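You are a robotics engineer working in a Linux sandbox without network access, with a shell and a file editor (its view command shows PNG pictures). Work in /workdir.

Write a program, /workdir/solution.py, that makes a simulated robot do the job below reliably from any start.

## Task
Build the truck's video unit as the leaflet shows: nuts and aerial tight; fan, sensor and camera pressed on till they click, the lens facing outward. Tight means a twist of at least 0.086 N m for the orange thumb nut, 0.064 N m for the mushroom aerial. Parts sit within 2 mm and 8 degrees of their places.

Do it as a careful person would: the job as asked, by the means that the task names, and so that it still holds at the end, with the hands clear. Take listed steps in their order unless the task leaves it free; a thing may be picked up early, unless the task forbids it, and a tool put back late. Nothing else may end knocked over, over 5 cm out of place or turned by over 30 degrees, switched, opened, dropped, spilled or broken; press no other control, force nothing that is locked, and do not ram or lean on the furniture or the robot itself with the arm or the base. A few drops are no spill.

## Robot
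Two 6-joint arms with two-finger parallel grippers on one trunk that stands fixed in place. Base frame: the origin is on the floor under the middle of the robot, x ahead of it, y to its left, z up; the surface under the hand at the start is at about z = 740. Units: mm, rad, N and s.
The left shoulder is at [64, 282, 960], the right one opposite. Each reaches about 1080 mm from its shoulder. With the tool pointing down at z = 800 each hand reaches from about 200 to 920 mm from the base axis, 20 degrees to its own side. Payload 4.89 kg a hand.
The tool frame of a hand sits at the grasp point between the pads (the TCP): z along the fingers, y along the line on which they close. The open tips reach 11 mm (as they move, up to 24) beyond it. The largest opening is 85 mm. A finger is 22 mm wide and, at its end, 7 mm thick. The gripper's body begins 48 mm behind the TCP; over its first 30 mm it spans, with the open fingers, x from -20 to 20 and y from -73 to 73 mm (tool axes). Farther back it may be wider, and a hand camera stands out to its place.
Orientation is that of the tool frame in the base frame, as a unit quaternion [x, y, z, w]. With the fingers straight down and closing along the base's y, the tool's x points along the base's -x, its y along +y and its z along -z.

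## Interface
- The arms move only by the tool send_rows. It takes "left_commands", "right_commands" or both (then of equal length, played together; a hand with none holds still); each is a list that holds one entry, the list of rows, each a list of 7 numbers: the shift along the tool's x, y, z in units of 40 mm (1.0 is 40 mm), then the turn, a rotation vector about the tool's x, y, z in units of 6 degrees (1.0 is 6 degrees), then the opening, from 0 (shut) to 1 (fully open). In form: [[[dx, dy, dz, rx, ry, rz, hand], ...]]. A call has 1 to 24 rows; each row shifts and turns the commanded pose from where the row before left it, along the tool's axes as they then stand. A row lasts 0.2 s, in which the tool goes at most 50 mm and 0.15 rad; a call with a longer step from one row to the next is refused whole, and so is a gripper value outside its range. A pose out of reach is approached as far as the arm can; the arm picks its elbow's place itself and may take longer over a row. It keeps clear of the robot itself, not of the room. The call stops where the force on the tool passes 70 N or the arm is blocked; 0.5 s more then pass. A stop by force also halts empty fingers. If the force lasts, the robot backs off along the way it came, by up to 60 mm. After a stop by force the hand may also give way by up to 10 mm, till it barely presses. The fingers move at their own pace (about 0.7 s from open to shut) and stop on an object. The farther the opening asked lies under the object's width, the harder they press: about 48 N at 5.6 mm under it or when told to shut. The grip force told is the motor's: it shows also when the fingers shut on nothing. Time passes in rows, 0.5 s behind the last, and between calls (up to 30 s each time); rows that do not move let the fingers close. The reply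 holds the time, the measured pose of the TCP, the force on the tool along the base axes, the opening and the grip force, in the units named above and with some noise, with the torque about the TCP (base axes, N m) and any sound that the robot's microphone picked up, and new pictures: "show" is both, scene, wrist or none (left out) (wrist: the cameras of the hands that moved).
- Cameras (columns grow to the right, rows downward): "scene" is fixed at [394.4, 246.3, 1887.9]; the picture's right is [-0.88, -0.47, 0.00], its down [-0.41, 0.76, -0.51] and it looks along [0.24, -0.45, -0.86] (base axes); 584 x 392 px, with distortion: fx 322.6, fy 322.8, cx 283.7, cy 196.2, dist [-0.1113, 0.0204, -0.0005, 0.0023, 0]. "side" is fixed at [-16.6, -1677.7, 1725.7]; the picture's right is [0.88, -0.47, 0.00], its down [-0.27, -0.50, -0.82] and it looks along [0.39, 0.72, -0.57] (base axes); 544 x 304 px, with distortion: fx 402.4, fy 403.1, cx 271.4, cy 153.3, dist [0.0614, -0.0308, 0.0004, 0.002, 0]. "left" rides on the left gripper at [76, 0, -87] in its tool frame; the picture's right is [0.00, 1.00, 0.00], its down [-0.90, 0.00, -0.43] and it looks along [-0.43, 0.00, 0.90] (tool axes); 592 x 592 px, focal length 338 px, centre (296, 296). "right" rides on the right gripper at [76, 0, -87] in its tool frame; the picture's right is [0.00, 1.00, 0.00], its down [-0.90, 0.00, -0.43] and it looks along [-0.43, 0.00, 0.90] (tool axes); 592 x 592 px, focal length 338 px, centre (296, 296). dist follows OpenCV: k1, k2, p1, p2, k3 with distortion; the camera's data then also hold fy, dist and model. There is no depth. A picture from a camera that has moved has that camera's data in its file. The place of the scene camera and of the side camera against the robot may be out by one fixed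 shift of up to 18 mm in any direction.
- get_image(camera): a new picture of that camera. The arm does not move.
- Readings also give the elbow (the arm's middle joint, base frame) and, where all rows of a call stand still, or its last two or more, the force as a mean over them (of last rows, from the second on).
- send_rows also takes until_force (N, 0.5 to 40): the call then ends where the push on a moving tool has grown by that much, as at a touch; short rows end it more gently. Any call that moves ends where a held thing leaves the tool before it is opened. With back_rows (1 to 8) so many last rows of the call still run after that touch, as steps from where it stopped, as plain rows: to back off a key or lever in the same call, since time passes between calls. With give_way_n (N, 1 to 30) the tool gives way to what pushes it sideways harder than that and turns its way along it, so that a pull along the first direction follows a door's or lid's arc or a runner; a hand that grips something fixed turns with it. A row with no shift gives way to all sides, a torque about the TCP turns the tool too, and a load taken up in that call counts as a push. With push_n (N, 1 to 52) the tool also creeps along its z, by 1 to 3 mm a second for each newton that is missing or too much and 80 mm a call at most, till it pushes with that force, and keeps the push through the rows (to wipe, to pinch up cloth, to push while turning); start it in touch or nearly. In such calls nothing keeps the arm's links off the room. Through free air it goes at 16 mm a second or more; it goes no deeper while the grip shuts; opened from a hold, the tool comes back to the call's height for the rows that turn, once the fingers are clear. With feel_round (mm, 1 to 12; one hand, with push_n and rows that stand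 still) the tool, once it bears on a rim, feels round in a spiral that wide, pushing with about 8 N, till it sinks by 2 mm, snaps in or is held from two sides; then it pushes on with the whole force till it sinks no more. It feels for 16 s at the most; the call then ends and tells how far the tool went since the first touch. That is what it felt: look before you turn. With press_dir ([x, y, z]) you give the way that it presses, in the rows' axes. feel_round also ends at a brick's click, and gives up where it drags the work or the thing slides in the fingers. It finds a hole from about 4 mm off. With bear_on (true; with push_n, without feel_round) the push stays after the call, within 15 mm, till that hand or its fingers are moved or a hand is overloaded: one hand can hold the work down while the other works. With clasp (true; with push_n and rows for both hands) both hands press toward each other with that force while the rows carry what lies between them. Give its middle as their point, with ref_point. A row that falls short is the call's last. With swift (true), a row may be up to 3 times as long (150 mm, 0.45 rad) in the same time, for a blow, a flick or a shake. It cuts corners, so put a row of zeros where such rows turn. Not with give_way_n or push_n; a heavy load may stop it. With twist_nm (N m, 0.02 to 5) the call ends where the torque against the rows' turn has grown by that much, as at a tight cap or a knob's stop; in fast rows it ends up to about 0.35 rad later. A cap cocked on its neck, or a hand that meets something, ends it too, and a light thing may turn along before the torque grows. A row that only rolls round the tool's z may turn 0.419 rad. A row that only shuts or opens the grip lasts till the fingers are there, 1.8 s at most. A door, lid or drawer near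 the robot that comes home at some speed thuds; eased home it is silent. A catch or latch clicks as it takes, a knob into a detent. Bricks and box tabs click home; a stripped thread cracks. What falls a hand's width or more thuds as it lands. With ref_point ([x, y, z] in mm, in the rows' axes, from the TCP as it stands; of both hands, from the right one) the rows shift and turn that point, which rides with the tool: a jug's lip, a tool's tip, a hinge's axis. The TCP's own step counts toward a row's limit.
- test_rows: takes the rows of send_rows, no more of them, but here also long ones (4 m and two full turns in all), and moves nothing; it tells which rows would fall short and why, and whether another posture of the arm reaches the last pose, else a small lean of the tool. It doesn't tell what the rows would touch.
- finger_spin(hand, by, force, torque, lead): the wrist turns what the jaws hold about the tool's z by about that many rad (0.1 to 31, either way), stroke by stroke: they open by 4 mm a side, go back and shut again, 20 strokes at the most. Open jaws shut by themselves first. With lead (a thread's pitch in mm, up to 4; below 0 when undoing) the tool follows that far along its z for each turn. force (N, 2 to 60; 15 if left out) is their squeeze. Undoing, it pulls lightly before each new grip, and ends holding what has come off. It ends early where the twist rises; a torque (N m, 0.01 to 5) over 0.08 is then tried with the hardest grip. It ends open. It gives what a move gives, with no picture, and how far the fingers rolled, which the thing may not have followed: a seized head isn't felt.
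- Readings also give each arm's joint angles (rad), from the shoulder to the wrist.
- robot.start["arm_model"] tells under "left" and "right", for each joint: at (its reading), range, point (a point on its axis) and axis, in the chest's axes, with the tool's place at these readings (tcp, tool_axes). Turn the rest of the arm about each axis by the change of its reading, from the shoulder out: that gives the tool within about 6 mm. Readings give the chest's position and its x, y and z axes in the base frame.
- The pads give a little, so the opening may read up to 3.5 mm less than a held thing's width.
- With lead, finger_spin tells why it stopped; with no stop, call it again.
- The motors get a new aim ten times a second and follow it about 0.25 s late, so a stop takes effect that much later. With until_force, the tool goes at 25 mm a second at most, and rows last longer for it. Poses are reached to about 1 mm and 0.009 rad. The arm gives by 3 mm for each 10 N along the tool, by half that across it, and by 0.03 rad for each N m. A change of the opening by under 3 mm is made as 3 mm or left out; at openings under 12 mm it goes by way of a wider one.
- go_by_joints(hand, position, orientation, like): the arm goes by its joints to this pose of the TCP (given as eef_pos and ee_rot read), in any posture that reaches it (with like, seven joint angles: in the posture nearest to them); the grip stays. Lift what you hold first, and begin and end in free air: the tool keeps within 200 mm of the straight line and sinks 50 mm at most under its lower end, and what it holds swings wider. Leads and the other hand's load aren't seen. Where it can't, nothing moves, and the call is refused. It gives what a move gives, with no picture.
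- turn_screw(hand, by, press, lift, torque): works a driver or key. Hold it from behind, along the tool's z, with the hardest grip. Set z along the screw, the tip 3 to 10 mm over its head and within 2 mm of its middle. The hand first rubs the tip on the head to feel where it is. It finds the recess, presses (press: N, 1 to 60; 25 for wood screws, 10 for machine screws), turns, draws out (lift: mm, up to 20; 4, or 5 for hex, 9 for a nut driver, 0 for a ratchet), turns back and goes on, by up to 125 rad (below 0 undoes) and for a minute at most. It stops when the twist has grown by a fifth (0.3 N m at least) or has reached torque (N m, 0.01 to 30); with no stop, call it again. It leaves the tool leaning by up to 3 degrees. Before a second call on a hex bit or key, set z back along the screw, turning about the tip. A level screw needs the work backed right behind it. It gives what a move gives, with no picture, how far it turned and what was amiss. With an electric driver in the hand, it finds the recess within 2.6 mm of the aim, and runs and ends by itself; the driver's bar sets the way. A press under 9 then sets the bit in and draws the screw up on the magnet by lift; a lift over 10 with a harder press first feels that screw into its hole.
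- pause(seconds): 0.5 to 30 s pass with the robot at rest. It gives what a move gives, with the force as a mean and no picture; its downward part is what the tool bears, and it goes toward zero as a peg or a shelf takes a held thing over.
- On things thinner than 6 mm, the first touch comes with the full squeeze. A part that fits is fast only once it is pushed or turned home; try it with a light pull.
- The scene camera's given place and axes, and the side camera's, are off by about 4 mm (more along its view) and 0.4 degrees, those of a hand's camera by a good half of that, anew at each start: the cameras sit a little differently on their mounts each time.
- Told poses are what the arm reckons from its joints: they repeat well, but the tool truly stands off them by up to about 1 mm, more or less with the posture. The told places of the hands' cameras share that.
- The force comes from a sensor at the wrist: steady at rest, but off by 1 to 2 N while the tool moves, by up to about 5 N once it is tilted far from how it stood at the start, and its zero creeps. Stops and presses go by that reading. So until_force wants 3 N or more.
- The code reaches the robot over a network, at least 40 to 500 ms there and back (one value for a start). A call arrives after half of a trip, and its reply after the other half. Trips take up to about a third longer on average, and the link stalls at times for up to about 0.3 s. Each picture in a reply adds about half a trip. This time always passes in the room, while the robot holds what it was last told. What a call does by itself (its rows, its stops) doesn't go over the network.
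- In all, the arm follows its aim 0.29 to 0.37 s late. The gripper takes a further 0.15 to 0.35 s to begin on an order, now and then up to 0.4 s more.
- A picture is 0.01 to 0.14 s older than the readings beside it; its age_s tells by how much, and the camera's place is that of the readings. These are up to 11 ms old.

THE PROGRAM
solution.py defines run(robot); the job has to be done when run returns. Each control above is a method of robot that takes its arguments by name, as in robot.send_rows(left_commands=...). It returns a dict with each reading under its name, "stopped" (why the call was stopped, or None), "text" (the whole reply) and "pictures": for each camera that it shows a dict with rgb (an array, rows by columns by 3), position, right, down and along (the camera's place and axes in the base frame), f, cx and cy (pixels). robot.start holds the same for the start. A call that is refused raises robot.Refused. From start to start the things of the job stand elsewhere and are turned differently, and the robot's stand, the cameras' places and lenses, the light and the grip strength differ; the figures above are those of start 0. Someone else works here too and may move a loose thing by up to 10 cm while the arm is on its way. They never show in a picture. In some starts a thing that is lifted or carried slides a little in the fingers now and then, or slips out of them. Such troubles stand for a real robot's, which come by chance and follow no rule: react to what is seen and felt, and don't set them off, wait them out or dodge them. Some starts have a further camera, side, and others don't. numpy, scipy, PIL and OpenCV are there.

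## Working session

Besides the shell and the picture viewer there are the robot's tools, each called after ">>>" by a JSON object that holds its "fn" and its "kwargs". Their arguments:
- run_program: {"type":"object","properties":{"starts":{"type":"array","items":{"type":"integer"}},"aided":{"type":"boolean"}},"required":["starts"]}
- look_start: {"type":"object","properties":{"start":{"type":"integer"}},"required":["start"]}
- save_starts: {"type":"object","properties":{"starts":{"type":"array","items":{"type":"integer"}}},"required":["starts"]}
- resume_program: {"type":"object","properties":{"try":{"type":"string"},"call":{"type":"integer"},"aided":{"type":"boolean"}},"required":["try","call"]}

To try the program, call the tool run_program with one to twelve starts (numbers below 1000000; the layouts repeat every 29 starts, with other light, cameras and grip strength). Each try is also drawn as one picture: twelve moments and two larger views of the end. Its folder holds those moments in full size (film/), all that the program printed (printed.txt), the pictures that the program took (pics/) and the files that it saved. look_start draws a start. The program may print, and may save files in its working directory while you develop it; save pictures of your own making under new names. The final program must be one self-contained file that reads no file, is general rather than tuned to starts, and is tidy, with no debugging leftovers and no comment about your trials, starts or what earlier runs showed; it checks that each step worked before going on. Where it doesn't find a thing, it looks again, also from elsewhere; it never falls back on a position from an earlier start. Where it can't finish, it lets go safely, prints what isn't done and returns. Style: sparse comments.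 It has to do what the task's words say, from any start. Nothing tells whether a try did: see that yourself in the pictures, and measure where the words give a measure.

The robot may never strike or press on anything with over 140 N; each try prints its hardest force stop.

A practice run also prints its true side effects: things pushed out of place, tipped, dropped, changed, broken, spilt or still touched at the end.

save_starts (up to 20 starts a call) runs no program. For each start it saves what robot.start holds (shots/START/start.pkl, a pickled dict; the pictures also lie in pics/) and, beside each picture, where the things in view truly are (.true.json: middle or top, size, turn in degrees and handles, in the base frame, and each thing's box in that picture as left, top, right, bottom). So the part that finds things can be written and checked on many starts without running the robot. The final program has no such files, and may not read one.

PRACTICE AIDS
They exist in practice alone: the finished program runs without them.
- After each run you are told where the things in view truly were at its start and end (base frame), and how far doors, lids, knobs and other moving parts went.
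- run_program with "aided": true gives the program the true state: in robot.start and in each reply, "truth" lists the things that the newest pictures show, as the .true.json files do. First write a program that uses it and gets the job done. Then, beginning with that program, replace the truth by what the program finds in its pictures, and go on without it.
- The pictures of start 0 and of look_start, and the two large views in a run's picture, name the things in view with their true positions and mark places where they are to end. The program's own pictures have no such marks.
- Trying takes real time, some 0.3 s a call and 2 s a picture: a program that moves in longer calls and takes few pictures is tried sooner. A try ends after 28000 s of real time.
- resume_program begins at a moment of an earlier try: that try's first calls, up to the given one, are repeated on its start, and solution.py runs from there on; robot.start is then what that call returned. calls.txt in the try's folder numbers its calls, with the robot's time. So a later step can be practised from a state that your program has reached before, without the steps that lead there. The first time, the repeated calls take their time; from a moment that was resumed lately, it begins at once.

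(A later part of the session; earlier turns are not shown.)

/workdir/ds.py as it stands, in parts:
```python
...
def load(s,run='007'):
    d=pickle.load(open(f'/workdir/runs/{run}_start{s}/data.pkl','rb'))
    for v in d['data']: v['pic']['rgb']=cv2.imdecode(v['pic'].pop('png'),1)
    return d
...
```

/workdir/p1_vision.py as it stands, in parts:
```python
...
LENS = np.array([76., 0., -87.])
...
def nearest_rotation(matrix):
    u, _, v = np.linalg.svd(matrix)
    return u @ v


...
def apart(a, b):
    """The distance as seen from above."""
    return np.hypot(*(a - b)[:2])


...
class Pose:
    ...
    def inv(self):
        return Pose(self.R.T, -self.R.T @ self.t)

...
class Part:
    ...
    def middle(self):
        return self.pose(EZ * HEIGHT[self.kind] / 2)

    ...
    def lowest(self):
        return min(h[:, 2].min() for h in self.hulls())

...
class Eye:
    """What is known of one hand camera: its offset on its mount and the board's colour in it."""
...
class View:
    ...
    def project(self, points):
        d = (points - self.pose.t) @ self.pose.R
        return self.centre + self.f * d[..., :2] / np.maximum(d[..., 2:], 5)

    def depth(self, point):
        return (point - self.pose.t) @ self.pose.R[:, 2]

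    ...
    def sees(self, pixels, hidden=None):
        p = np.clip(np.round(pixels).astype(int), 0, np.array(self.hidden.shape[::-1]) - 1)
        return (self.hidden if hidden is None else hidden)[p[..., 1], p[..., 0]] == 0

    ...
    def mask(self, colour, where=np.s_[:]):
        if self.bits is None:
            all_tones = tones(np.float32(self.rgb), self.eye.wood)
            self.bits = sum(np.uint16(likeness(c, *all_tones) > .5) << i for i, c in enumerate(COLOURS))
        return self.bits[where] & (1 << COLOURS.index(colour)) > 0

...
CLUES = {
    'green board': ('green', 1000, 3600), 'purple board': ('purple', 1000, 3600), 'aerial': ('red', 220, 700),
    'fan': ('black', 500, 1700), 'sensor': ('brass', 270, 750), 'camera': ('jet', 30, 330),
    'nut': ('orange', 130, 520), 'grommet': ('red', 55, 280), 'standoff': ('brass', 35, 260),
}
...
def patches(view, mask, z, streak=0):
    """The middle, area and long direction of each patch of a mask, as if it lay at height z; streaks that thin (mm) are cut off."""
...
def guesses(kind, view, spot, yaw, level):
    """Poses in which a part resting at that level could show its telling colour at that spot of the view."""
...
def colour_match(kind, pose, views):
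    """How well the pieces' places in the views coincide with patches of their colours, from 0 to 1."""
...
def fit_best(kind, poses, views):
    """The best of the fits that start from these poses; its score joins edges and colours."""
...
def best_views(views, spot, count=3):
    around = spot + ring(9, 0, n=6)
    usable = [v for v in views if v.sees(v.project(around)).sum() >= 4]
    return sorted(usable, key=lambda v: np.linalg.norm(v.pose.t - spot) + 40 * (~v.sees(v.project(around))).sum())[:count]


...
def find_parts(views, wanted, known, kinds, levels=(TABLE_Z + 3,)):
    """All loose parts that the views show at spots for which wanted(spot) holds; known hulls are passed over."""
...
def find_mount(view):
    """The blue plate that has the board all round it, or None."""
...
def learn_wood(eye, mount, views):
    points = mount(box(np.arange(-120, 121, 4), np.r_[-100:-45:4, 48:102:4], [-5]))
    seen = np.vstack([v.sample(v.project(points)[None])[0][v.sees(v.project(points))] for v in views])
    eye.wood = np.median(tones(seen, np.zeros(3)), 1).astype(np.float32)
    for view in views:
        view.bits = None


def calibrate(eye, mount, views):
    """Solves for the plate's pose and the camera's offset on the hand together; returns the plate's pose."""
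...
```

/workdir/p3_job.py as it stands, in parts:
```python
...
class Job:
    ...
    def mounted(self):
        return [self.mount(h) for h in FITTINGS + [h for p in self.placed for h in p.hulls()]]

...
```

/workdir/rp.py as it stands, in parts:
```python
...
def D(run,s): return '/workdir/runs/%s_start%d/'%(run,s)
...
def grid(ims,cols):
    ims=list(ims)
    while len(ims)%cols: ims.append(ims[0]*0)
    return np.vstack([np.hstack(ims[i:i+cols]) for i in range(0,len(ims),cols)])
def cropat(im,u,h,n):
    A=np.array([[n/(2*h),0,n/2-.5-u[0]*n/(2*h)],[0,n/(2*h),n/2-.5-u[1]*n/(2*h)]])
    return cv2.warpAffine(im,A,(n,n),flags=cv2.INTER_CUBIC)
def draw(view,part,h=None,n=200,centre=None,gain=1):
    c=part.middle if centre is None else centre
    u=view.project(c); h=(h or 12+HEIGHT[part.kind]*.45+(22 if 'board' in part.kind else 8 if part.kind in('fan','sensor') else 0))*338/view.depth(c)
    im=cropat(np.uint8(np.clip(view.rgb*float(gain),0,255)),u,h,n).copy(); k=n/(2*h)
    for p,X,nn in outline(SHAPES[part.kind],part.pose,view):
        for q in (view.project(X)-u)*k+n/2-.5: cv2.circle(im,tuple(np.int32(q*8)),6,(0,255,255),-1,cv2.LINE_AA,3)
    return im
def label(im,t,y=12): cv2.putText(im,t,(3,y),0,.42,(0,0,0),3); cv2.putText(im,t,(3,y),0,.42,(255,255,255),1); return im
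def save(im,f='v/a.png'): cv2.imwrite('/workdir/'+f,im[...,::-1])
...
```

>>> {"fn": "run_program", "kwargs": {"starts": [200,201,202,203,204,205,206,207,208,209,210,211]}}

```text
start 200: the program ran to its end; ended at 1303 s after 662 calls; force stops 0; side effects: none; picture: runs/022_start200/film.png
truly, at the start (base frame, mm): red grommet middle [653.0, 295.0, 751.0], turned 59.0 degrees; brass standoff middle [573.0, 319.0, 745.0], turned -176.0 degrees; red grommet middle [797.0, 266.0, 745.0], turned 158.0 degrees; brass standoff middle [591.0, 121.0, 753.0], turned 138.0 degrees; red grommet middle [542.0, 17.0, 746.0], turned -91.0 degrees; brass standoff middle [798.0, -177.0, 747.0], turned -154.0 degrees; red grommet middle [798.0, 97.0, 745.0], turned -63.0 degrees; brass standoff middle [618.0, -186.0, 753.0], turned -172.0 degrees; green power board middle [650.0, 228.0, 752.0], turned -79.0 degrees; purple transmitter board middle [750.0, -83.0, 756.0], turned 130.0 degrees; orange thumb nut middle [592.0, 209.0, 754.0], turned 37.0 degrees; orange thumb nut middle [641.0, -92.0, 754.0], turned 172.0 degrees; round fan middle [593.0, 67.0, 751.0], turned 26.0 degrees; white camera middle [729.0, 241.0, 760.0], turned -48.0 degrees; yellow position sensor middle [789.0, -11.0, 747.0], turned -172.0 degrees; mushroom aerial middle [648.0, -137.0, 755.0], turned 180.0 degrees
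truly, at the end (base frame, mm): green power board middle [666.0, 54.0, 767.0], turned -90.0 degrees; purple transmitter board middle [665.0, 54.0, 787.0], turned -90.0 degrees; orange thumb nut middle [686.0, 34.0, 789.0], turned 100.0 degrees; orange thumb nut middle [646.0, 74.0, 789.0], turned 138.0 degrees; round fan middle [665.0, 54.0, 795.0], turned 9.0 degrees; white camera middle [666.0, 117.0, 765.0], turned -90.0 degrees; yellow position sensor middle [649.0, -4.0, 758.0], turned 61.0 degrees; mushroom aerial middle [683.0, -8.0, 789.0], turned -71.0 degrees; caddy middle [582.0, 417.0, 757.0], turned -90.0 degrees; folded club t-shirt middle [601.0, -328.0, 771.0], turned -89.0 degrees; folded club t-shirt middle [599.0, -336.0, 750.0], turned -91.0 degrees; stopwatch middle [721.0, 437.0, 748.0], turned -82.0 degrees; transponder middle [715.0, 360.0, 748.0], turned -102.0 degrees

start 201: the program ran to its end; ended at 1476 s after 671 calls; force stops 0; side effects: none; picture: runs/022_start201/film.png
truly, at the start (base frame, mm): red grommet middle [748.0, 316.0, 745.0], turned 92.0 degrees; brass standoff middle [660.0, -133.0, 753.0], turned 54.0 degrees; red grommet middle [554.0, 66.0, 751.0], turned -25.0 degrees; brass standoff middle [599.0, 120.0, 753.0], turned -32.0 degrees; red grommet middle [603.0, -141.0, 751.0], turned 39.0 degrees; brass standoff middle [701.0, -192.0, 753.0], turned -42.0 degrees; red grommet middle [626.0, -97.0, 751.0], turned -102.0 degrees; brass standoff middle [534.0, -108.0, 747.0], turned -11.0 degrees; green power board middle [531.0, 293.0, 750.0], turned 1.0 degrees; purple transmitter board middle [657.0, 196.0, 756.0], turned -33.0 degrees; orange thumb nut middle [740.0, 131.0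, 754.0], turned -43.0 degrees; orange thumb nut middle [558.0, 131.0, 754.0], turned 44.0 degrees; round fan middle [649.0, 281.0, 751.0], turned 115.0 degrees; white camera middle [801.0, 281.0, 754.0], turned 125.0 degrees; yellow position sensor middle [769.0, -65.0, 753.0], turned 94.0 degrees; mushroom aerial middle [783.0, -144.0, 753.0], turned -12.0 degrees
truly, at the end (base frame, mm): green power board middle [663.0, 55.0, 767.0], turned -90.0 degrees; purple transmitter board middle [663.0, 54.0, 787.0], turned -89.0 degrees; orange thumb nut middle [683.0, 34.0, 789.0], turned -166.0 degrees; orange thumb nut middle [643.0, 74.0, 789.0], turned 71.0 degrees; round fan middle [663.0, 54.0, 795.0], turned 117.0 degrees; white camera middle [663.0, 117.0, 765.0], turned -90.0 degrees; yellow position sensor middle [647.0, -4.0, 758.0], turned 131.0 degrees; mushroom aerial middle [681.0, -8.0, 789.0], turned -102.0 degrees; caddy middle [582.0, 417.0, 757.0], turned -90.0 degrees; folded club t-shirt middle [601.0, -328.0, 771.0], turned -89.0 degrees; folded club t-shirt middle [599.0, -336.0, 750.0], turned -91.0 degrees; stopwatch middle [721.0, 437.0, 748.0], turned -82.0 degrees; transponder middle [715.0, 360.0, 748.0], turned -102.0 degrees
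the fingers met something over the standoff; trying again

start 202: the program ran to its end; ended at 1368 s after 651 calls; force stops 0; side effects: none; picture: runs/022_start202/film.png
truly, at the start (base frame, mm): red grommet middle [579.0, 97.0, 751.0], turned -14.0 degrees; brass standoff middle [688.0, 160.0, 753.0], turned 102.0 degrees; red grommet middle [619.0, 285.0, 751.0], turned 114.0 degrees; brass standoff middle [560.0, 230.0, 753.0], turned 104.0 degrees; red grommet middle [696.0, 211.0, 751.0], turned -146.0 degrees; brass standoff middle [799.0, 9.0, 747.0], turned 151.0 degrees; red grommet middle [611.0, 65.0, 751.0], turned 114.0 degrees; brass standoff middle [651.0, 161.0, 753.0], turned 10.0 degrees; green power board middle [534.0, 4.0, 750.0], turned -69.0 degrees; purple transmitter board middle [681.0, -65.0, 756.0], turned -2.0 degrees; orange thumb nut middle [786.0, 128.0, 750.0], turned 50.0 degrees; orange thumb nut middle [733.0, -42.0, 754.0], turned -138.0 degrees; round fan middle [781.0, 289.0, 750.0], turned -167.0 degrees; white camera middle [662.0, 301.0, 760.0], turned 155.0 degrees; yellow position sensor middle [660.0, -134.0, 753.0], turned 11.0 degrees; mushroom aerial middle [555.0, -95.0, 752.0], turned 136.0 degrees
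truly, at the end (base frame, mm): green power board middle [665.0, 52.0, 767.0], turned -90.0 degrees; purple transmitter board middle [665.0, 53.0, 787.0], turned -90.0 degrees; orange thumb nut middle [685.0, 33.0, 789.0], turned 70.0 degrees; orange thumb nut middle [645.0, 73.0, 789.0], turned 130.0 degrees; round fan middle [665.0, 53.0, 795.0], turned -169.0 degrees; white camera middle [665.0, 116.0, 765.0], turned -90.0 degrees; yellow position sensor middle [649.0, -5.0, 758.0], turned 53.0 degrees; mushroom aerial middle [683.0, -9.0, 789.0], turned -112.0 degrees; caddy middle [582.0, 417.0, 757.0], turned -90.0 degrees; folded club t-shirt middle [601.0, -328.0, 771.0], turned -89.0 degrees; folded club t-shirt middle [599.0, -336.0, 750.0], turned -91.0 degrees; stopwatch middle [721.0, 437.0, 748.0], turned -82.0 degrees; transponder middle [715.0, 360.0, 748.0], turned -102.0 degrees

start 203: the program ran to its end; ended at 1618 s after 650 calls; force stops 0; side effects: none; picture: runs/022_start203/film.png
truly, at the start (base frame, mm): red grommet middle [583.0, 67.0, 745.0], turned -33.0 degrees; brass standoff middle [617.0, -99.0, 753.0], turned 111.0 degrees; red grommet middle [850.0, 45.0, 745.0], turned -93.0 degrees; brass standoff middle [739.0, 161.0, 753.0], turned -113.0 degrees; red grommet middle [735.0, 232.0, 751.0], turned -102.0 degrees; brass standoff middle [582.0, -37.0, 747.0], turned 39.0 degrees; red grommet middle [683.0, 255.0, 751.0], turned -117.0 degrees; brass standoff middle [756.0, -184.0, 753.0], turned -20.0 degrees; green power board middle [594.0, 195.0, 751.0], turned 1.0 degrees; purple transmitter board middle [803.0, -112.0, 756.0], turned -171.0 degrees; orange thumb nut middle [835.0, 184.0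, 750.0], turned 26.0 degrees; orange thumb nut middle [788.0, -170.0, 754.0], turned -3.0 degrees; round fan middle [684.0, 166.0, 751.0], turned 177.0 degrees; white camera middle [723.0, 280.0, 760.0], turned 127.0 degrees; yellow position sensor middle [836.0, 90.0, 750.0], turned 49.0 degrees; mushroom aerial middle [876.0, -19.0, 749.0], turned -171.0 degrees
truly, at the end (base frame, mm): red grommet middle [696.0, 34.0, 756.0], turned -78.0 degrees; brass standoff middle [696.0, 34.0, 770.0], turned -62.0 degrees; green power board middle [716.0, 54.0, 767.0], turned -89.0 degrees; purple transmitter board middle [715.0, 54.0, 787.0], turned -90.0 degrees; orange thumb nut middle [735.0, 34.0, 789.0], turned 105.0 degrees; orange thumb nut middle [695.0, 74.0, 789.0], turned 127.0 degrees; round fan middle [715.0, 54.0, 795.0], turned 177.0 degrees; white camera middle [715.0, 117.0, 765.0], turned -89.0 degrees; yellow position sensor middle [699.0, -4.0, 758.0], turned 126.0 degrees; mushroom aerial middle [733.0, -8.0, 789.0], turned -123.0 degrees; caddy middle [632.0, 417.0, 757.0], turned -90.0 degrees; folded club t-shirt middle [651.0, -328.0, 771.0], turned -89.0 degrees; folded club t-shirt middle [649.0, -336.0, 750.0], turned -91.0 degrees

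start 204: the program ran to its end; ended at 1494 s after 678 calls; force stops 0; side effects: none; picture: runs/022_start204/film.png
truly, at the start (base frame, mm): red grommet middle [541.0, 207.0, 745.0], turned -96.0 degrees; brass standoff middle [537.0, -189.0, 747.0], turned 73.0 degrees; red grommet middle [586.0, 214.0, 751.0], turned -109.0 degrees; brass standoff middle [618.0, 181.0, 753.0], turned 5.0 degrees; red grommet middle [693.0, 256.0, 751.0], turned -127.0 degrees; brass standoff middle [622.0, -106.0, 753.0], turned -112.0 degrees; red grommet middle [739.0, 111.0, 751.0], turned 56.0 degrees; brass standoff middle [604.0, 112.0, 753.0], turned -168.0 degrees; green power board middle [534.0, 112.0, 750.0], turned -52.0 degrees; purple transmitter board middle [765.0, -116.0, 756.0], turned -131.0 degrees; orange thumb nut middle [616.0, -48.0, 754.0], turned -167.0 degrees; orange thumb nut middle [584.0, 3.0, 754.0], turned -49.0 degrees; round fan middle [770.0, 290.0, 751.0], turned -33.0 degrees; white camera middle [757.0, 223.0, 760.0], turned 178.0 degrees; yellow position sensor middle [531.0, -54.0, 747.0], turned -44.0 degrees; mushroom aerial middle [723.0, -34.0, 756.0], turned 101.0 degrees
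truly, at the end (base frame, mm): red grommet middle [647.0, 35.0, 756.0], turned -52.0 degrees; brass standoff middle [646.0, 35.0, 770.0], turned 55.0 degrees; green power board middle [667.0, 54.0, 767.0], turned -90.0 degrees; purple transmitter board middle [666.0, 55.0, 787.0], turned -90.0 degrees; orange thumb nut middle [687.0, 35.0, 789.0], turned -155.0 degrees; orange thumb nut middle [646.0, 75.0, 789.0], turned 128.0 degrees; round fan middle [666.0, 55.0, 795.0], turned -52.0 degrees; white camera middle [666.0, 118.0, 765.0], turned -90.0 degrees; yellow position sensor middle [650.0, -3.0, 758.0], turned -178.0 degrees; mushroom aerial middle [684.0, -7.0, 789.0], turned 108.0 degrees; caddy middle [582.0, 417.0, 757.0], turned -90.0 degrees; folded club t-shirt middle [601.0, -328.0, 771.0], turned -89.0 degrees; folded club t-shirt middle [599.0, -336.0, 750.0], turned -91.0 degrees; stopwatch middle [721.0, 437.0, 748.0], turned -82.0 degrees; transponder middle [715.0, 360.0, 748.0], turned -102.0 degrees

start 205: the program ran to its end; ended at 1447 s after 630 calls; force stops 0; side effects: none; picture: runs/022_start205/film.png
truly, at the start (base frame, mm): red grommet middle [727.0, 301.0, 751.0], turned -152.0 degrees; brass standoff middle [709.0, 222.0, 753.0], turned 21.0 degrees; red grommet middle [767.0, 214.0, 751.0], turned 9.0 degrees; brass standoff middle [743.0, -117.0, 753.0], turned 83.0 degrees; red grommet middle [636.0, 295.0, 751.0], turned -115.0 degrees; brass standoff middle [556.0, 81.0, 753.0], turned -143.0 degrees; red grommet middle [608.0, 86.0, 751.0], turned 75.0 degrees; brass standoff middle [597.0, 4.0, 753.0], turned -114.0 degrees; green power board middle [757.0, -31.0, 752.0], turned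 -71.0 degrees; purple transmitter board middle [665.0, -80.0, 756.0], turned -90.0 degrees; orange thumb nut middle [532.0, -180.0, 748.0], turned -125.0 degrees; orange thumb nut middle [579.0, 42.0, 754.0], turned -44.0 degrees; round fan middle [773.0, 278.0, 751.0], turned 173.0 degrees; white camera middle [654.0, 179.0, 760.0], turned -152.0 degrees; yellow position sensor middle [797.0, 123.0, 747.0], turned 176.0 degrees; mushroom aerial middle [746.0, 152.0, 756.0], turned 80.0 degrees
truly, at the end (base frame, mm): red grommet middle [645.0, 33.0, 756.0], turned 42.0 degrees; brass standoff middle [646.0, 32.0, 770.0], turned 97.0 degrees; green power board middle [665.0, 52.0, 767.0], turned -90.0 degrees; purple transmitter board middle [666.0, 52.0, 787.0], turned -90.0 degrees; orange thumb nut middle [646.0, 73.0, 789.0], turned 157.0 degrees; orange thumb nut middle [686.0, 33.0, 789.0], turned 147.0 degrees; round fan middle [666.0, 52.0, 795.0], turned 152.0 degrees; white camera middle [665.0, 116.0, 765.0], turned -90.0 degrees; yellow position sensor middle [649.0, -5.0, 758.0], turned -140.0 degrees; mushroom aerial middle [683.0, -9.0, 789.0], turned 78.0 degrees; caddy middle [582.0, 417.0, 757.0], turned -90.0 degrees; folded club t-shirt middle [601.0, -328.0, 771.0], turned -89.0 degrees; folded club t-shirt middle [599.0, -336.0, 750.0], turned -91.0 degrees; stopwatch middle [721.0, 437.0, 748.0], turned -82.0 degrees; transponder middle [715.0, 360.0, 748.0], turned -102.0 degrees
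the fingers did not get the nut; trying again

start 206: the program ran to its end; ended at 1574 s after 698 calls; force stops 0; side effects: none; picture: runs/022_start206/film.png
truly, at the start (base frame, mm): red grommet middle [820.0, 39.0, 751.0], turned 127.0 degrees; brass standoff middle [846.0, 83.0, 747.0], turned -3.0 degrees; red grommet middle [822.0, 227.0, 751.0], turned -128.0 degrees; brass standoff middle [786.0, 10.0, 753.0], turned -12.0 degrees; red grommet middle [625.0, 317.0, 745.0], turned -169.0 degrees; brass standoff middle [842.0, -112.0, 747.0], turned -169.0 degrees; red grommet middle [584.0, 227.0, 745.0], turned -130.0 degrees; brass standoff middle [766.0, 57.0, 753.0], turned -102.0 degrees; green power board middle [691.0, 290.0, 752.0], turned -2.0 degrees; purple transmitter board middle [606.0, 61.0, 756.0], turned 176.0 degrees; orange thumb nut middle [850.0, 188.0, 748.0], turned -84.0 degrees; orange thumb nut middle [611.0, -76.0, 754.0], turned -50.0 degrees; round fan middle [721.0, 213.0, 751.0], turned -142.0 degrees; white camera middle [595.0, 169.0, 758.0], turned -62.0 degrees; yellow position sensor middle [818.0, -50.0, 753.0], turned 159.0 degrees; mushroom aerial middle [675.0, -60.0, 755.0], turned 127.0 degrees
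truly, at the end (base frame, mm): red grommet middle [738.0, 32.0, 756.0], turned 130.0 degrees; brass standoff middle [738.0, 31.0, 770.0], turned -20.0 degrees; red grommet middle [698.0, 31.0, 756.0], turned 126.0 degrees; brass standoff middle [698.0, 31.0, 770.0], turned -161.0 degrees; red grommet middle [697.0, 71.0, 756.0], turned -6.0 degrees; brass standoff middle [698.0, 71.0, 770.0], turned -112.0 degrees; green power board middle [717.0, 51.0, 767.0], turned -90.0 degrees; purple transmitter board middle [718.0, 51.0, 787.0], turned -89.0 degrees; orange thumb nut middle [738.0, 31.0, 789.0], turned -144.0 degrees; orange thumb nut middle [698.0, 71.0, 789.0], turned 127.0 degrees; round fan middle [718.0, 51.0, 795.0], turned -36.0 degrees; white camera middle [717.0, 114.0, 765.0], turned -89.0 degrees; yellow position sensor middle [701.0, -7.0, 758.0], turned -158.0 degrees; mushroom aerial middle [735.0, -11.0, 789.0], turned -104.0 degrees; caddy middle [632.0, 417.0, 757.0], turned -90.0 degrees; folded club t-shirt middle [651.0, -328.0, 771.0], turned -89.0 degrees

start 207: the program ran to its end; ended at 1381 s after 683 calls; force stops 0; side effects: none; picture: runs/022_start207/film.png
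truly, at the start (base frame, mm): red grommet middle [766.0, 288.0, 751.0], turned 167.0 degrees; brass standoff middle [799.0, -198.0, 747.0], turned -93.0 degrees; red grommet middle [613.0, -1.0, 751.0], turned 71.0 degrees; brass standoff middle [636.0, 170.0, 753.0], turned -142.0 degrees; red grommet middle [595.0, 101.0, 751.0], turned -38.0 degrees; brass standoff middle [796.0, 127.0, 747.0], turned 73.0 degrees; red grommet middle [556.0, 70.0, 751.0], turned 134.0 degrees; brass standoff middle [746.0, -185.0, 753.0], turned 159.0 degrees; green power board middle [696.0, 198.0, 752.0], turned 29.0 degrees; purple transmitter board middle [531.0, -77.0, 754.0], turned -57.0 degrees; orange thumb nut middle [687.0, -185.0, 754.0], turned 109.0 degrees; orange thumb nut middle [558.0, 190.0, 754.0], turned -1.0 degrees; round fan middle [721.0, 279.0, 751.0], turned 119.0 degrees; white camera middle [557.0, 111.0, 760.0], turned -64.0 degrees; yellow position sensor middle [715.0, -76.0, 753.0], turned -90.0 degrees; mushroom aerial middle [785.0, -1.0, 753.0], turned 14.0 degrees
truly, at the end (base frame, mm): red grommet middle [686.0, 72.0, 756.0], turned 170.0 degrees; red grommet middle [646.0, 72.0, 756.0], turned -17.0 degrees; brass standoff middle [646.0, 72.0, 770.0], turned 61.0 degrees; brass standoff middle [686.0, 73.0, 770.0], turned 145.0 degrees; green power board middle [666.0, 52.0, 767.0], turned -90.0 degrees; purple transmitter board middle [666.0, 52.0, 787.0], turned -90.0 degrees; orange thumb nut middle [646.0, 73.0, 789.0], turned 160.0 degrees; orange thumb nut middle [686.0, 33.0, 789.0], turned 2.0 degrees; round fan middle [666.0, 52.0, 795.0], turned 99.0 degrees; white camera middle [666.0, 116.0, 765.0], turned -90.0 degrees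; yellow position sensor middle [649.0, -5.0, 758.0], turned -48.0 degrees; mushroom aerial middle [683.0, -9.0, 789.0], turned -70.0 degrees; caddy middle [582.0, 417.0, 757.0], turned -90.0 degrees; folded club t-shirt middle [601.0, -328.0, 771.0], turned -89.0 degrees; folded club t-shirt middle [599.0, -336.0, 750.0], turned -91.0 degrees; stopwatch middle [721.0, 437.0, 748.0], turned -82.0 degrees

start 208: the program ran to its end; ended at 1389 s after 662 calls; force stops 0; side effects: none; picture: runs/022_start208/film.png
truly, at the start (base frame, mm): red grommet middle [693.0, 123.0, 751.0], turned 42.0 degrees; brass standoff middle [719.0, -157.0, 753.0], turned -44.0 degrees; red grommet middle [851.0, 287.0, 751.0], turned -94.0 degrees; brass standoff middle [836.0, 162.0, 753.0], turned 162.0 degrees; red grommet middle [748.0, -127.0, 751.0], turned 100.0 degrees; brass standoff middle [888.0, 49.0, 745.0], turned -94.0 degrees; red grommet middle [664.0, 253.0, 751.0], turned -63.0 degrees; brass standoff middle [693.0, 15.0, 753.0], turned -46.0 degrees; green power board middle [765.0, 190.0, 752.0], turned -90.0 degrees; purple transmitter board middle [634.0, -119.0, 754.0], turned -158.0 degrees; orange thumb nut middle [836.0, -168.0, 754.0], turned -143.0 degrees; orange thumb nut middle [794.0, -119.0, 754.0], turned -22.0 degrees; round fan middle [874.0, 233.0, 751.0], turned -167.0 degrees; white camera middle [656.0, -4.0, 760.0], turned 67.0 degrees; yellow position sensor middle [859.0, -9.0, 753.0], turned -178.0 degrees; mushroom aerial middle [860.0, -51.0, 755.0], turned 47.0 degrees
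truly, at the end (base frame, mm): red grommet middle [749.0, 38.0, 756.0], turned 115.0 degrees; brass standoff middle [749.0, 38.0, 770.0], turned 138.0 degrees; red grommet middle [788.0, 35.0, 756.0], turned 46.0 degrees; green power board middle [770.0, 57.0, 767.0], turned -94.0 degrees; purple transmitter board middle [770.0, 56.0, 787.0], turned -94.0 degrees; orange thumb nut middle [788.0, 35.0, 789.0], turned -138.0 degrees; orange thumb nut middle [751.0, 78.0, 789.0], turned 119.0 degrees; round fan middle [770.0, 56.0, 795.0], turned 173.0 degrees; white camera middle [774.0, 119.0, 765.0], turned -93.0 degrees; yellow position sensor middle [749.0, 0.0, 758.0], turned 177.0 degrees; mushroom aerial middle [783.0, -7.0, 789.0], turned -16.0 degrees; caddy middle [682.0, 417.0, 757.0], turned -90.0 degrees; folded club t-shirt middle [701.0, -328.0, 771.0], turned -89.0 degrees; folded club t-shirt middle [699.0, -336.0, 750.0], turned -91.0 degrees
the fingers did not get the grommet; trying again

start 209: the program ran to its end; ended at 1569 s after 725 calls; force stops 0; side effects: none; picture: runs/022_start209/film.png
truly, at the start (base frame, mm): red grommet middle [681.0, 315.0, 746.0], turned 178.0 degrees; brass standoff middle [652.0, -169.0, 753.0], turned 59.0 degrees; red grommet middle [734.0, 227.0, 746.0], turned -90.0 degrees; brass standoff middle [482.0, -78.0, 747.0], turned -114.0 degrees; red grommet middle [555.0, -129.0, 751.0], turned 70.0 degrees; brass standoff middle [691.0, -62.0, 753.0], turned 107.0 degrees; red grommet middle [680.0, -17.0, 751.0], turned -178.0 degrees; brass standoff middle [652.0, -78.0, 753.0], turned 146.0 degrees; green power board middle [616.0, 272.0, 752.0], turned -154.0 degrees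; purple transmitter board middle [529.0, 51.0, 756.0], turned -40.0 degrees; orange thumb nut middle [737.0, 293.0, 750.0], turned -31.0 degrees; orange thumb nut middle [748.0, 35.0, 748.0], turned -27.0 degrees; round fan middle [737.0, 175.0, 749.0], turned -156.0 degrees; white camera middle [494.0, 195.0, 758.0], turned 169.0 degrees; yellow position sensor middle [499.0, -174.0, 752.0], turned 109.0 degrees; mushroom aerial middle [691.0, 114.0, 756.0], turned -24.0 degrees
truly, at the end (base frame, mm): red grommet middle [591.0, 39.0, 756.0], turned 163.0 degrees; brass standoff middle [591.0, 39.0, 770.0], turned 144.0 degrees; green power board middle [611.0, 58.0, 767.0], turned -90.0 degrees; purple transmitter board middle [611.0, 58.0, 787.0], turned -90.0 degrees; orange thumb nut middle [631.0, 39.0, 789.0], turned 71.0 degrees; orange thumb nut middle [591.0, 79.0, 789.0], turned 67.0 degrees; round fan middle [611.0, 58.0, 795.0], turned -167.0 degrees; white camera middle [611.0, 122.0, 765.0], turned -90.0 degrees; yellow position sensor middle [594.0, 1.0, 758.0], turned 131.0 degrees; mushroom aerial middle [628.0, -3.0, 789.0], turned 76.0 degrees; caddy middle [532.0, 417.0, 757.0], turned -90.0 degrees; folded club t-shirt middle [551.0, -328.0, 771.0], turned -89.0 degrees; folded club t-shirt middle [549.0, -336.0, 750.0], turned -91.0 degrees; stopwatch middle [671.0, 437.0, 748.0], turned -82.0 degrees; transponder middle [665.0, 360.0, 748.0], turned -102.0 degrees; thermometer middle [749.0, 360.0, 749.0], turned -84.0 degrees
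the fingers did not get the grommet; trying again

start 210: the program ran to its end; ended at 1342 s after 665 calls; force stops 0; side effects: none; picture: runs/022_start210/film.png
truly, at the start (base frame, mm): brass standoff middle [500.0, -189.0, 753.0], turned -47.0 degrees; red grommet middle [632.0, 251.0, 751.0], turned 10.0 degrees; brass standoff middle [481.0, -122.0, 753.0], turned 82.0 degrees; red grommet middle [637.0, -32.0, 751.0], turned -171.0 degrees; brass standoff middle [468.0, -150.0, 753.0], turned 94.0 degrees; green power board middle [541.0, 216.0, 752.0], turned 148.0 degrees; purple transmitter board middle [654.0, 145.0, 756.0], turned 81.0 degrees; orange thumb nut middle [674.0, -211.0, 748.0], turned -99.0 degrees; orange thumb nut middle [645.0, -105.0, 754.0], turned 165.0 degrees; round fan middle [458.0, -34.0, 751.0], turned 9.0 degrees; white camera middle [460.0, 154.0, 760.0], turned 97.0 degrees; yellow position sensor middle [454.0, 52.0, 753.0], turned -55.0 degrees; mushroom aerial middle [409.0, -106.0, 749.0], turned 10.0 degrees; thermometer middle [699.0, 360.0, 749.0], turned -84.0 degrees; tachometer middle [710.0, 435.0, 749.0], turned -95.0 degrees; transponder middle [615.0, 360.0, 748.0], turned -102.0 degrees
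truly, at the end (base frame, mm): red grommet middle [587.0, 73.0, 756.0], turned 33.0 degrees; brass standoff middle [587.0, 73.0, 770.0], turned 83.0 degrees; brass standoff middle [547.0, 73.0, 770.0], turned -124.0 degrees; red grommet middle [548.0, 73.0, 756.0], turned -65.0 degrees; green power board middle [568.0, 52.0, 767.0], turned -90.0 degrees; purple transmitter board middle [567.0, 52.0, 787.0], turned -90.0 degrees; orange thumb nut middle [587.0, 33.0, 789.0], turned 73.0 degrees; orange thumb nut middle [547.0, 72.0, 789.0], turned 135.0 degrees; round fan middle [567.0, 52.0, 795.0], turned -64.0 degrees; white camera middle [567.0, 115.0, 765.0], turned -89.0 degrees; yellow position sensor middle [551.0, -6.0, 758.0], turned -11.0 degrees; mushroom aerial middle [585.0, -9.0, 789.0], turned 69.0 degrees; caddy middle [482.0, 417.0, 757.0], turned -90.0 degrees; folded club t-shirt middle [501.0, -328.0, 771.0], turned -89.0 degrees; folded club t-shirt middle [499.0, -336.0, 750.0], turned -91.0 degrees; stopwatch middle [621.0, 437.0, 748.0], turned -82.0 degrees

start 211: the program ran to its end; ended at 2247 s after 1267 calls; force stops 0; side effects: none; picture: runs/022_start211/film.png
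truly, at the start (base frame, mm): red grommet middle [577.0, -42.0, 751.0], turned -56.0 degrees; brass standoff middle [615.0, -164.0, 753.0], turned 41.0 degrees; red grommet middle [730.0, 294.0, 751.0], turned -51.0 degrees; brass standoff middle [761.0, -187.0, 753.0], turned 131.0 degrees; red grommet middle [533.0, 173.0, 745.0], turned -132.0 degrees; brass standoff middle [725.0, -97.0, 753.0], turned -95.0 degrees; red grommet middle [754.0, 183.0, 751.0], turned 78.0 degrees; brass standoff middle [767.0, 85.0, 753.0], turned 31.0 degrees; green power board middle [761.0, -35.0, 752.0], turned -29.0 degrees; purple transmitter board middle [635.0, -77.0, 756.0], turned -32.0 degrees; orange thumb nut middle [797.0, -146.0, 748.0], turned 95.0 degrees; orange thumb nut middle [681.0, 207.0, 754.0], turned 15.0 degrees; round fan middle [775.0, 288.0, 751.0], turned -17.0 degrees; white camera middle [603.0, 162.0, 760.0], turned -125.0 degrees; yellow position sensor middle [577.0, 69.0, 753.0], turned 110.0 degrees; mushroom aerial middle [688.0, -142.0, 755.0], turned 156.0 degrees
truly, at the end (base frame, mm): red grommet middle [645.0, 32.0, 756.0], turned -138.0 degrees; brass standoff middle [645.0, 33.0, 770.0], turned -57.0 degrees; red grommet middle [685.0, 33.0, 756.0], turned -71.0 degrees; brass standoff middle [685.0, 33.0, 770.0], turned 163.0 degrees; red grommet middle [645.0, 73.0, 756.0], turned -118.0 degrees; brass standoff middle [645.0, 73.0, 770.0], turned -109.0 degrees; green power board middle [665.0, 53.0, 767.0], turned -89.0 degrees; purple transmitter board middle [665.0, 53.0, 787.0], turned -90.0 degrees; orange thumb nut middle [645.0, 73.0, 789.0], turned 159.0 degrees; orange thumb nut middle [685.0, 33.0, 789.0], turned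 77.0 degrees; round fan middle [665.0, 53.0, 795.0], turned -40.0 degrees; white camera middle [665.0, 116.0, 765.0], turned -90.0 degrees; yellow position sensor middle [648.0, -5.0, 758.0], turned 149.0 degrees; mushroom aerial middle [682.0, -9.0, 789.0], turned -71.0 degrees; caddy middle [582.0, 417.0, 757.0], turned -90.0 degrees; folded club t-shirt middle [601.0, -328.0, 771.0], turned -89.0 degrees
the fingers did not get the grommet; trying again
no green board was found; trying again
no green board was found; trying again
no green board was found; trying again
```

```bash
cd /workdir; ls runs/022_start211 runs/022_start211/pics | head -40; ls runs/022_start211/pics | wc -l; sed -n 160,175p runs/022_start211/calls.txt | cut -c1-150
```

```text
runs/022_start211:
calls.txt
film
film.png
pics
printed.txt
solution.py

runs/022_start211/pics:
000_left.json
000_left.png
000_right.json
000_right.png
000_scene.json
000_scene.png
000_side.json
000_side.png
006_right.json
006_right.png
011_right.json
011_right.png
016_right.json
016_right.png
020_right.json
020_right.png
025_right.json
025_right.png
030_right.json
030_right.png
034_right.json
034_right.png
037_right.json
037_right.png
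041_right.json
041_right.png
044_right.json
044_right.png
051_left.json
051_left.png
055_left.json
566
160 230.8 s send_rows
161 231.9 s pause
162 233.9 s send_rows
163 236.3 s send_rows
164 237.8 s send_rows
165 239.2 s send_rows
166 241.0 s send_rows
167 242.2 s pause
168 242.3 s get_image
169 243.9 s send_rows
170 245.1 s pause
171 245.3 s get_image
172 246.6 s send_rows
173 247.8 s pause
174 248.0 s get_image
175 250.5 s send_rows
```

View /workdir/runs/022_start211/film.png

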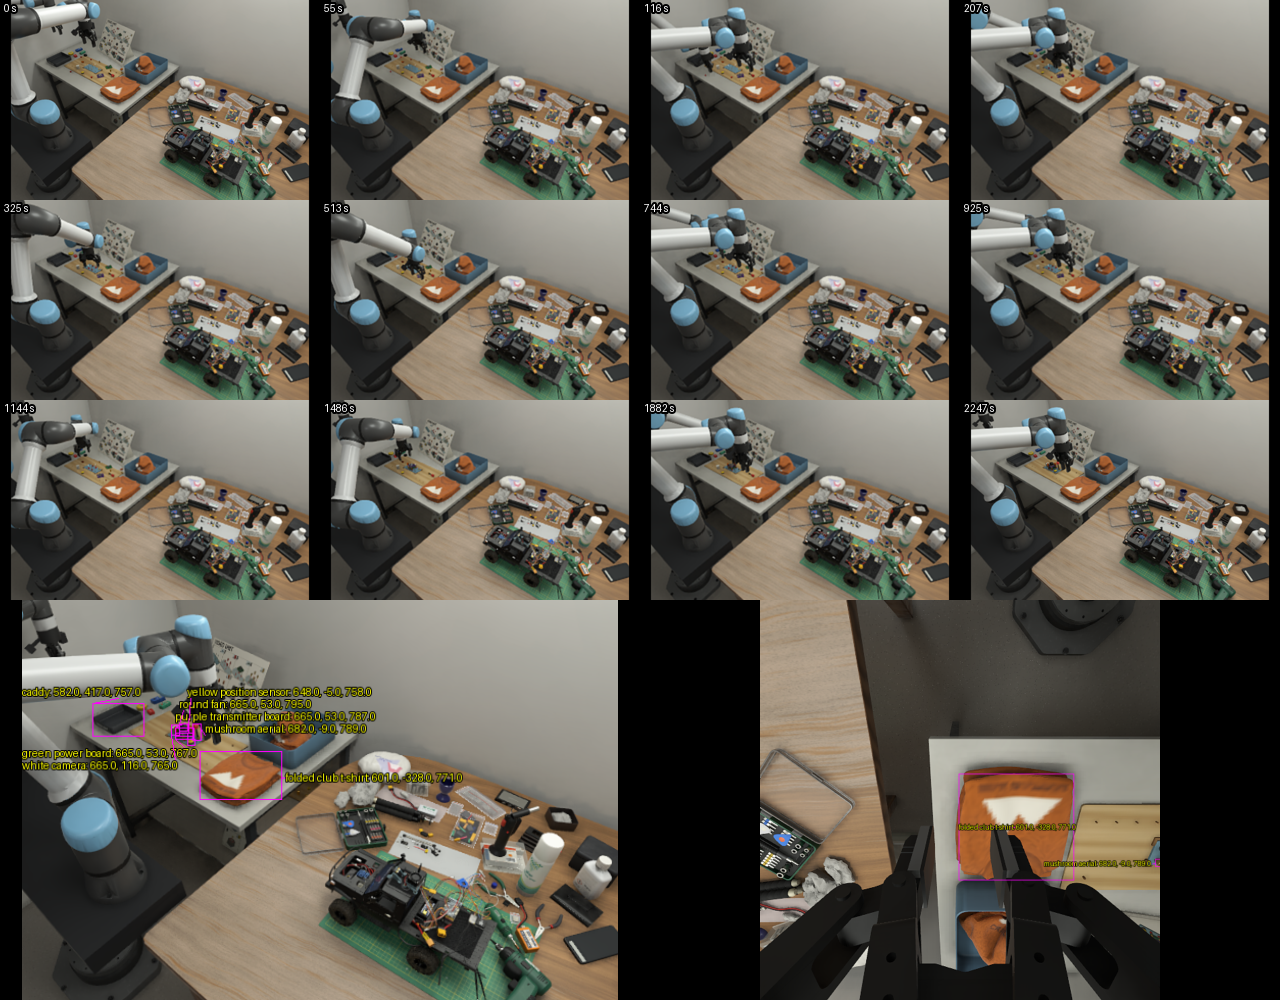

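```bash
cd /workdir; cat runs/022_start211/pics/006_right.json; cat > fv.py <<'E'
# views from a clean (unlogged) run's pics
from rp import *
import json
def files(run,s): return sorted((f for f in glob.glob(D(run,s)+'pics/*.png') if '/000_' not in f),key=lambda f:int(f.split('/')[-1].split('_')[0]))
def fview(f,eye=None,w=85):
    j=json.load(open(f[:-3]+'json')); j['rgb']=cv2.imread(f)[...,::-1].copy()
    cam=Pose(nearest_rotation(np.c_[j['right'],j['down'],j['along']]),j['position'])
    rel=Pose(nearest_rotation(np.c_[[0,1,0],[-.9,0,-.43],[-.43,0,.9]]),LENS)
    v=View(j,eye or Eye(),cam*rel.inv(),w); v.name=f.split('/')[-1][:-4]
    return v
E
cat > a1.py <<'E'
from fv import *
F=files('022',211); c=np.array([761,-35,750.]); ims=[]
for i,f in enumerate(F[:230]):
    v=fview(f); u=v.project(c)
    if v.sees(u[None])[0] and v.depth(c)<260: ims.append(label(cropat(v.rgb,u,70*338/v.depth(c),160).copy(),'%d %s'%(i,v.name)))
print(len(F),len(ims)); save(grid(ims[:20]+ims[20::4][:20],10))
E
python a1.py
```

```text
{"position": [544.1, -19.6, 1147.1], "right": [-0.0013, 1.0, -0.0014], "down": [0.9032, 0.0018, 0.4294], "along": [0.4294, -0.0007, -0.9032], "f": 338.5, "cx": 296.0, "cy": 296.0, "age_s": 0.034}279 55
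```

View /workdir/v/a.png

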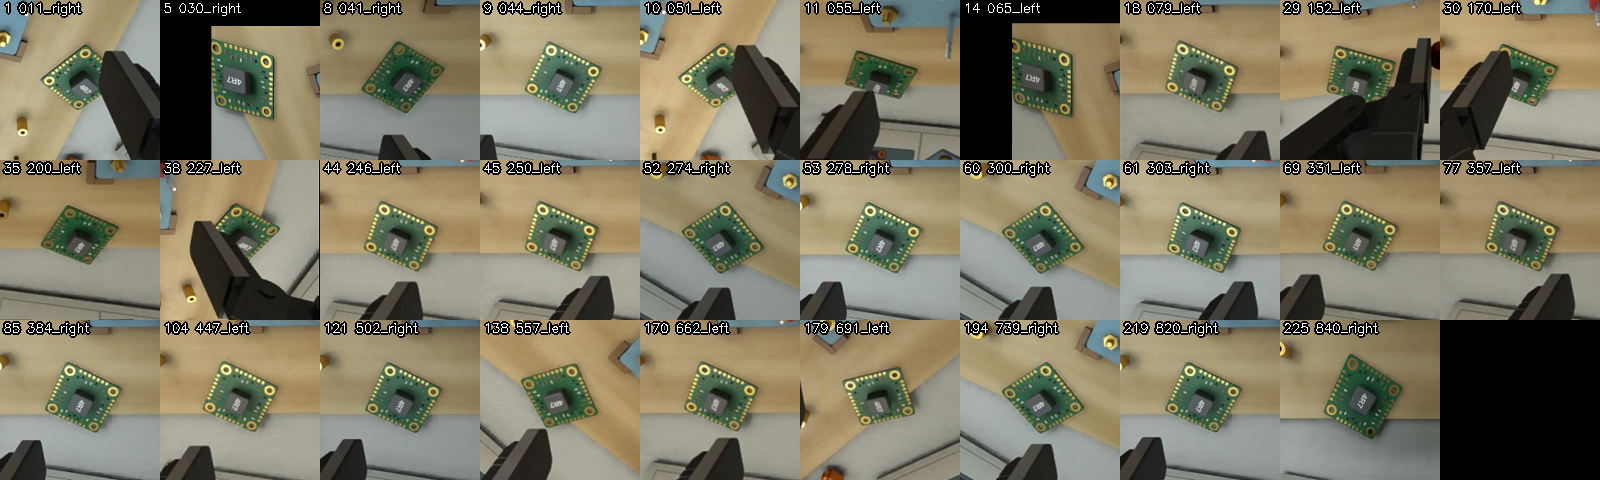

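```bash
cd /workdir; cat > a1.py <<'E'
from fv import *
F=files('022',211); c=np.array([761,-35,750.])
eyes={'right':Eye(),'left':Eye()}
mount=find_mount(fview(F[0],eyes['right']))
for side,fs in (('right',F[1:6]),('left',F[10:15])):
    V=[fview(f,eyes[side]) for f in fs]; learn_wood(eyes[side],mount,V); mount=calibrate(eyes[side],mount,V); print(side,mount.t,eyes[side].wood,eyes[side].offset)
job=object.__new__(Job); job.mount=mount; job.placed=[]
ims=[]
for lo,hi in ((6,10),(40,46),(48,54),(56,62),(64,70)):
    V=[fview(f,eyes[f.split('_')[-1][:-4]]) for f in F[lo:hi]]
    print([v.name for v in V])
    for v in V:
        for spot,area,yaw in patches(v,v.mask('green')&(v.hidden==0),751):
            if area>200 and apart(spot,c)<60:
                near=best_views(V,spot)
                p=fit_best('green board',guesses('green board',v,spot,yaw,743),near); cm=colour_match(p.kind,p.pose,near)
                print('  ',v.name,spot,int(area),int(yaw),'->',p.middle,p.axis,'s%.2f col %.2f low %.1f'%(p.score,cm,p.lowest()))
                if len(ims)<16: ims+=[label(draw(v,p),v.name),cropat(np.dstack([v.mask('green')*255]*3).astype(np.uint8),v.project(p.middle),40*338/v.depth(p.middle),200)]
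    print('  found',[(p.kind,p.middle.round().tolist(),round(p.score,2)) for p in find_parts(V,job.in_bounds,job.mounted(),list(CLUES)) if apart(p.middle,c)<60])
save(grid(ims,8))
E
python a1.py
```

```text
right [664.51  55.3  750.62] [0.12 0.32 4.85] [-1.35 -1.26  1.45  0.   -0.   -0.  ]
left [664.94  54.04 750.96] [0.17 0.38 4.83] [-0.02  0.86 -0.82  0.    0.    0.  ]
['034_right', '037_right', '041_right', '044_right']
   034_right [756.08 -33.78 751.  ] 2315 151 -> [760.22 -34.39 752.33] [0.01 0.   1.  ] s0.36 col 0.59 low 745.5
   037_right [759.74 -50.84 751.  ] 1041 13 -> [765.78 -48.86 751.61] [0.14 0.01 0.99] s0.03 col 0.28 low 741.0
   041_right [758.51 -36.42 751.  ] 2415 151 -> [760.22 -34.39 752.34] [0.01 0.   1.  ] s0.36 col 0.59 low 745.5
   044_right [759.76 -32.64 751.  ] 2226 151 -> [760.22 -34.39 752.33] [0.01 0.   1.  ] s0.36 col 0.59 low 745.5
  found [('green board', [760.0, -34.0, 752.0], np.float64(0.36))]
['233_left', '237_left', '240_left', '243_left', '246_left', '250_left']
   233_left [751.2  -22.61 751.  ] 821 69 -> [758.43 -29.28 751.97] [-0.01  0.05  1.  ] s0.09 col 0.36 low 743.8
   246_left [759.5  -34.18 751.  ] 2027 152 -> [761.14 -35.49 753.02] [0.01 0.   1.  ] s0.28 col 0.51 low 746.1
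   250_left [760.41 -32.47 751.  ] 2247 151 -> [761.14 -35.49 753.02] [0.01 0.   1.  ] s0.27 col 0.51 low 746.1
  found [('green board', [761.0, -35.0, 753.0], np.float64(0.27))]
['262_right', '265_right', '268_right', '271_right', '274_right', '278_right']
   262_right [754.48 -36.46 751.  ] 2333 151 -> [761.04 -34.6  751.37] [0.01 0.   1.  ] s0.35 col 0.59 low 744.7
   271_right [757.43 -37.26 751.  ] 2333 151 -> [761.05 -34.6  751.36] [0. 0. 1.] s0.35 col 0.59 low 744.7
   274_right [758.24 -33.96 751.  ] 2384 151 -> [761.05 -34.6  751.35] [0.01 0.   1.  ] s0.35 col 0.59 low 744.6
   278_right [759.02 -33.37 751.  ] 2380 61 -> [761.01 -34.59 751.39] [0. 0. 1.] s0.35 col 0.59 low 744.7
  found [('green board', [761.0, -35.0, 751.0], np.float64(0.35))]
['287_right', '290_right', '293_right', '297_right', '300_right', '303_right']
   287_right [754.55 -36.43 751.  ] 2369 61 -> [760.69 -34.58 752.17] [ 0.01 -0.01  1.  ] s0.30 col 0.57 low 745.3
   297_right [757.16 -36.75 751.  ] 2368 61 -> [760.69 -34.58 752.17] [ 0.01 -0.01  1.  ] s0.30 col 0.57 low 745.3
   300_right [758.16 -33.48 751.  ] 2382 150 -> [760.67 -34.58 752.18] [ 0.   -0.01  1.  ] s0.31 col 0.57 low 745.3
   303_right [759.33 -32.04 751.  ] 2340 151 -> [760.67 -34.58 752.18] [ 0.01 -0.01  1.  ] s0.31 col 0.57 low 745.3
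  found [('green board', [761.0, -35.0, 752.0], np.float64(0.31))]
['315_left', '318_left', '321_left', '325_left', '328_left', '331_left']
   325_left [756.59 -29.33 751.  ] 1404 17 -> [760.48 -37.5  751.94] [ 0.09 -0.16  0.98] s0.08 col 0.48 low 740.1
   328_left [760.35 -34.06 751.  ] 1624 62 -> [761.11 -35.66 752.6 ] [ 0.01 -0.01  1.  ] s0.21 col 0.47 low 745.6
   331_left [759.83 -34.38 751.  ] 2272 152 -> [761.06 -35.61 752.69] [ 0.01 -0.01  1.  ] s0.21 col 0.47 low 745.8
  found [('green board', [761.0, -36.0, 753.0], np.float64(0.21))]
```

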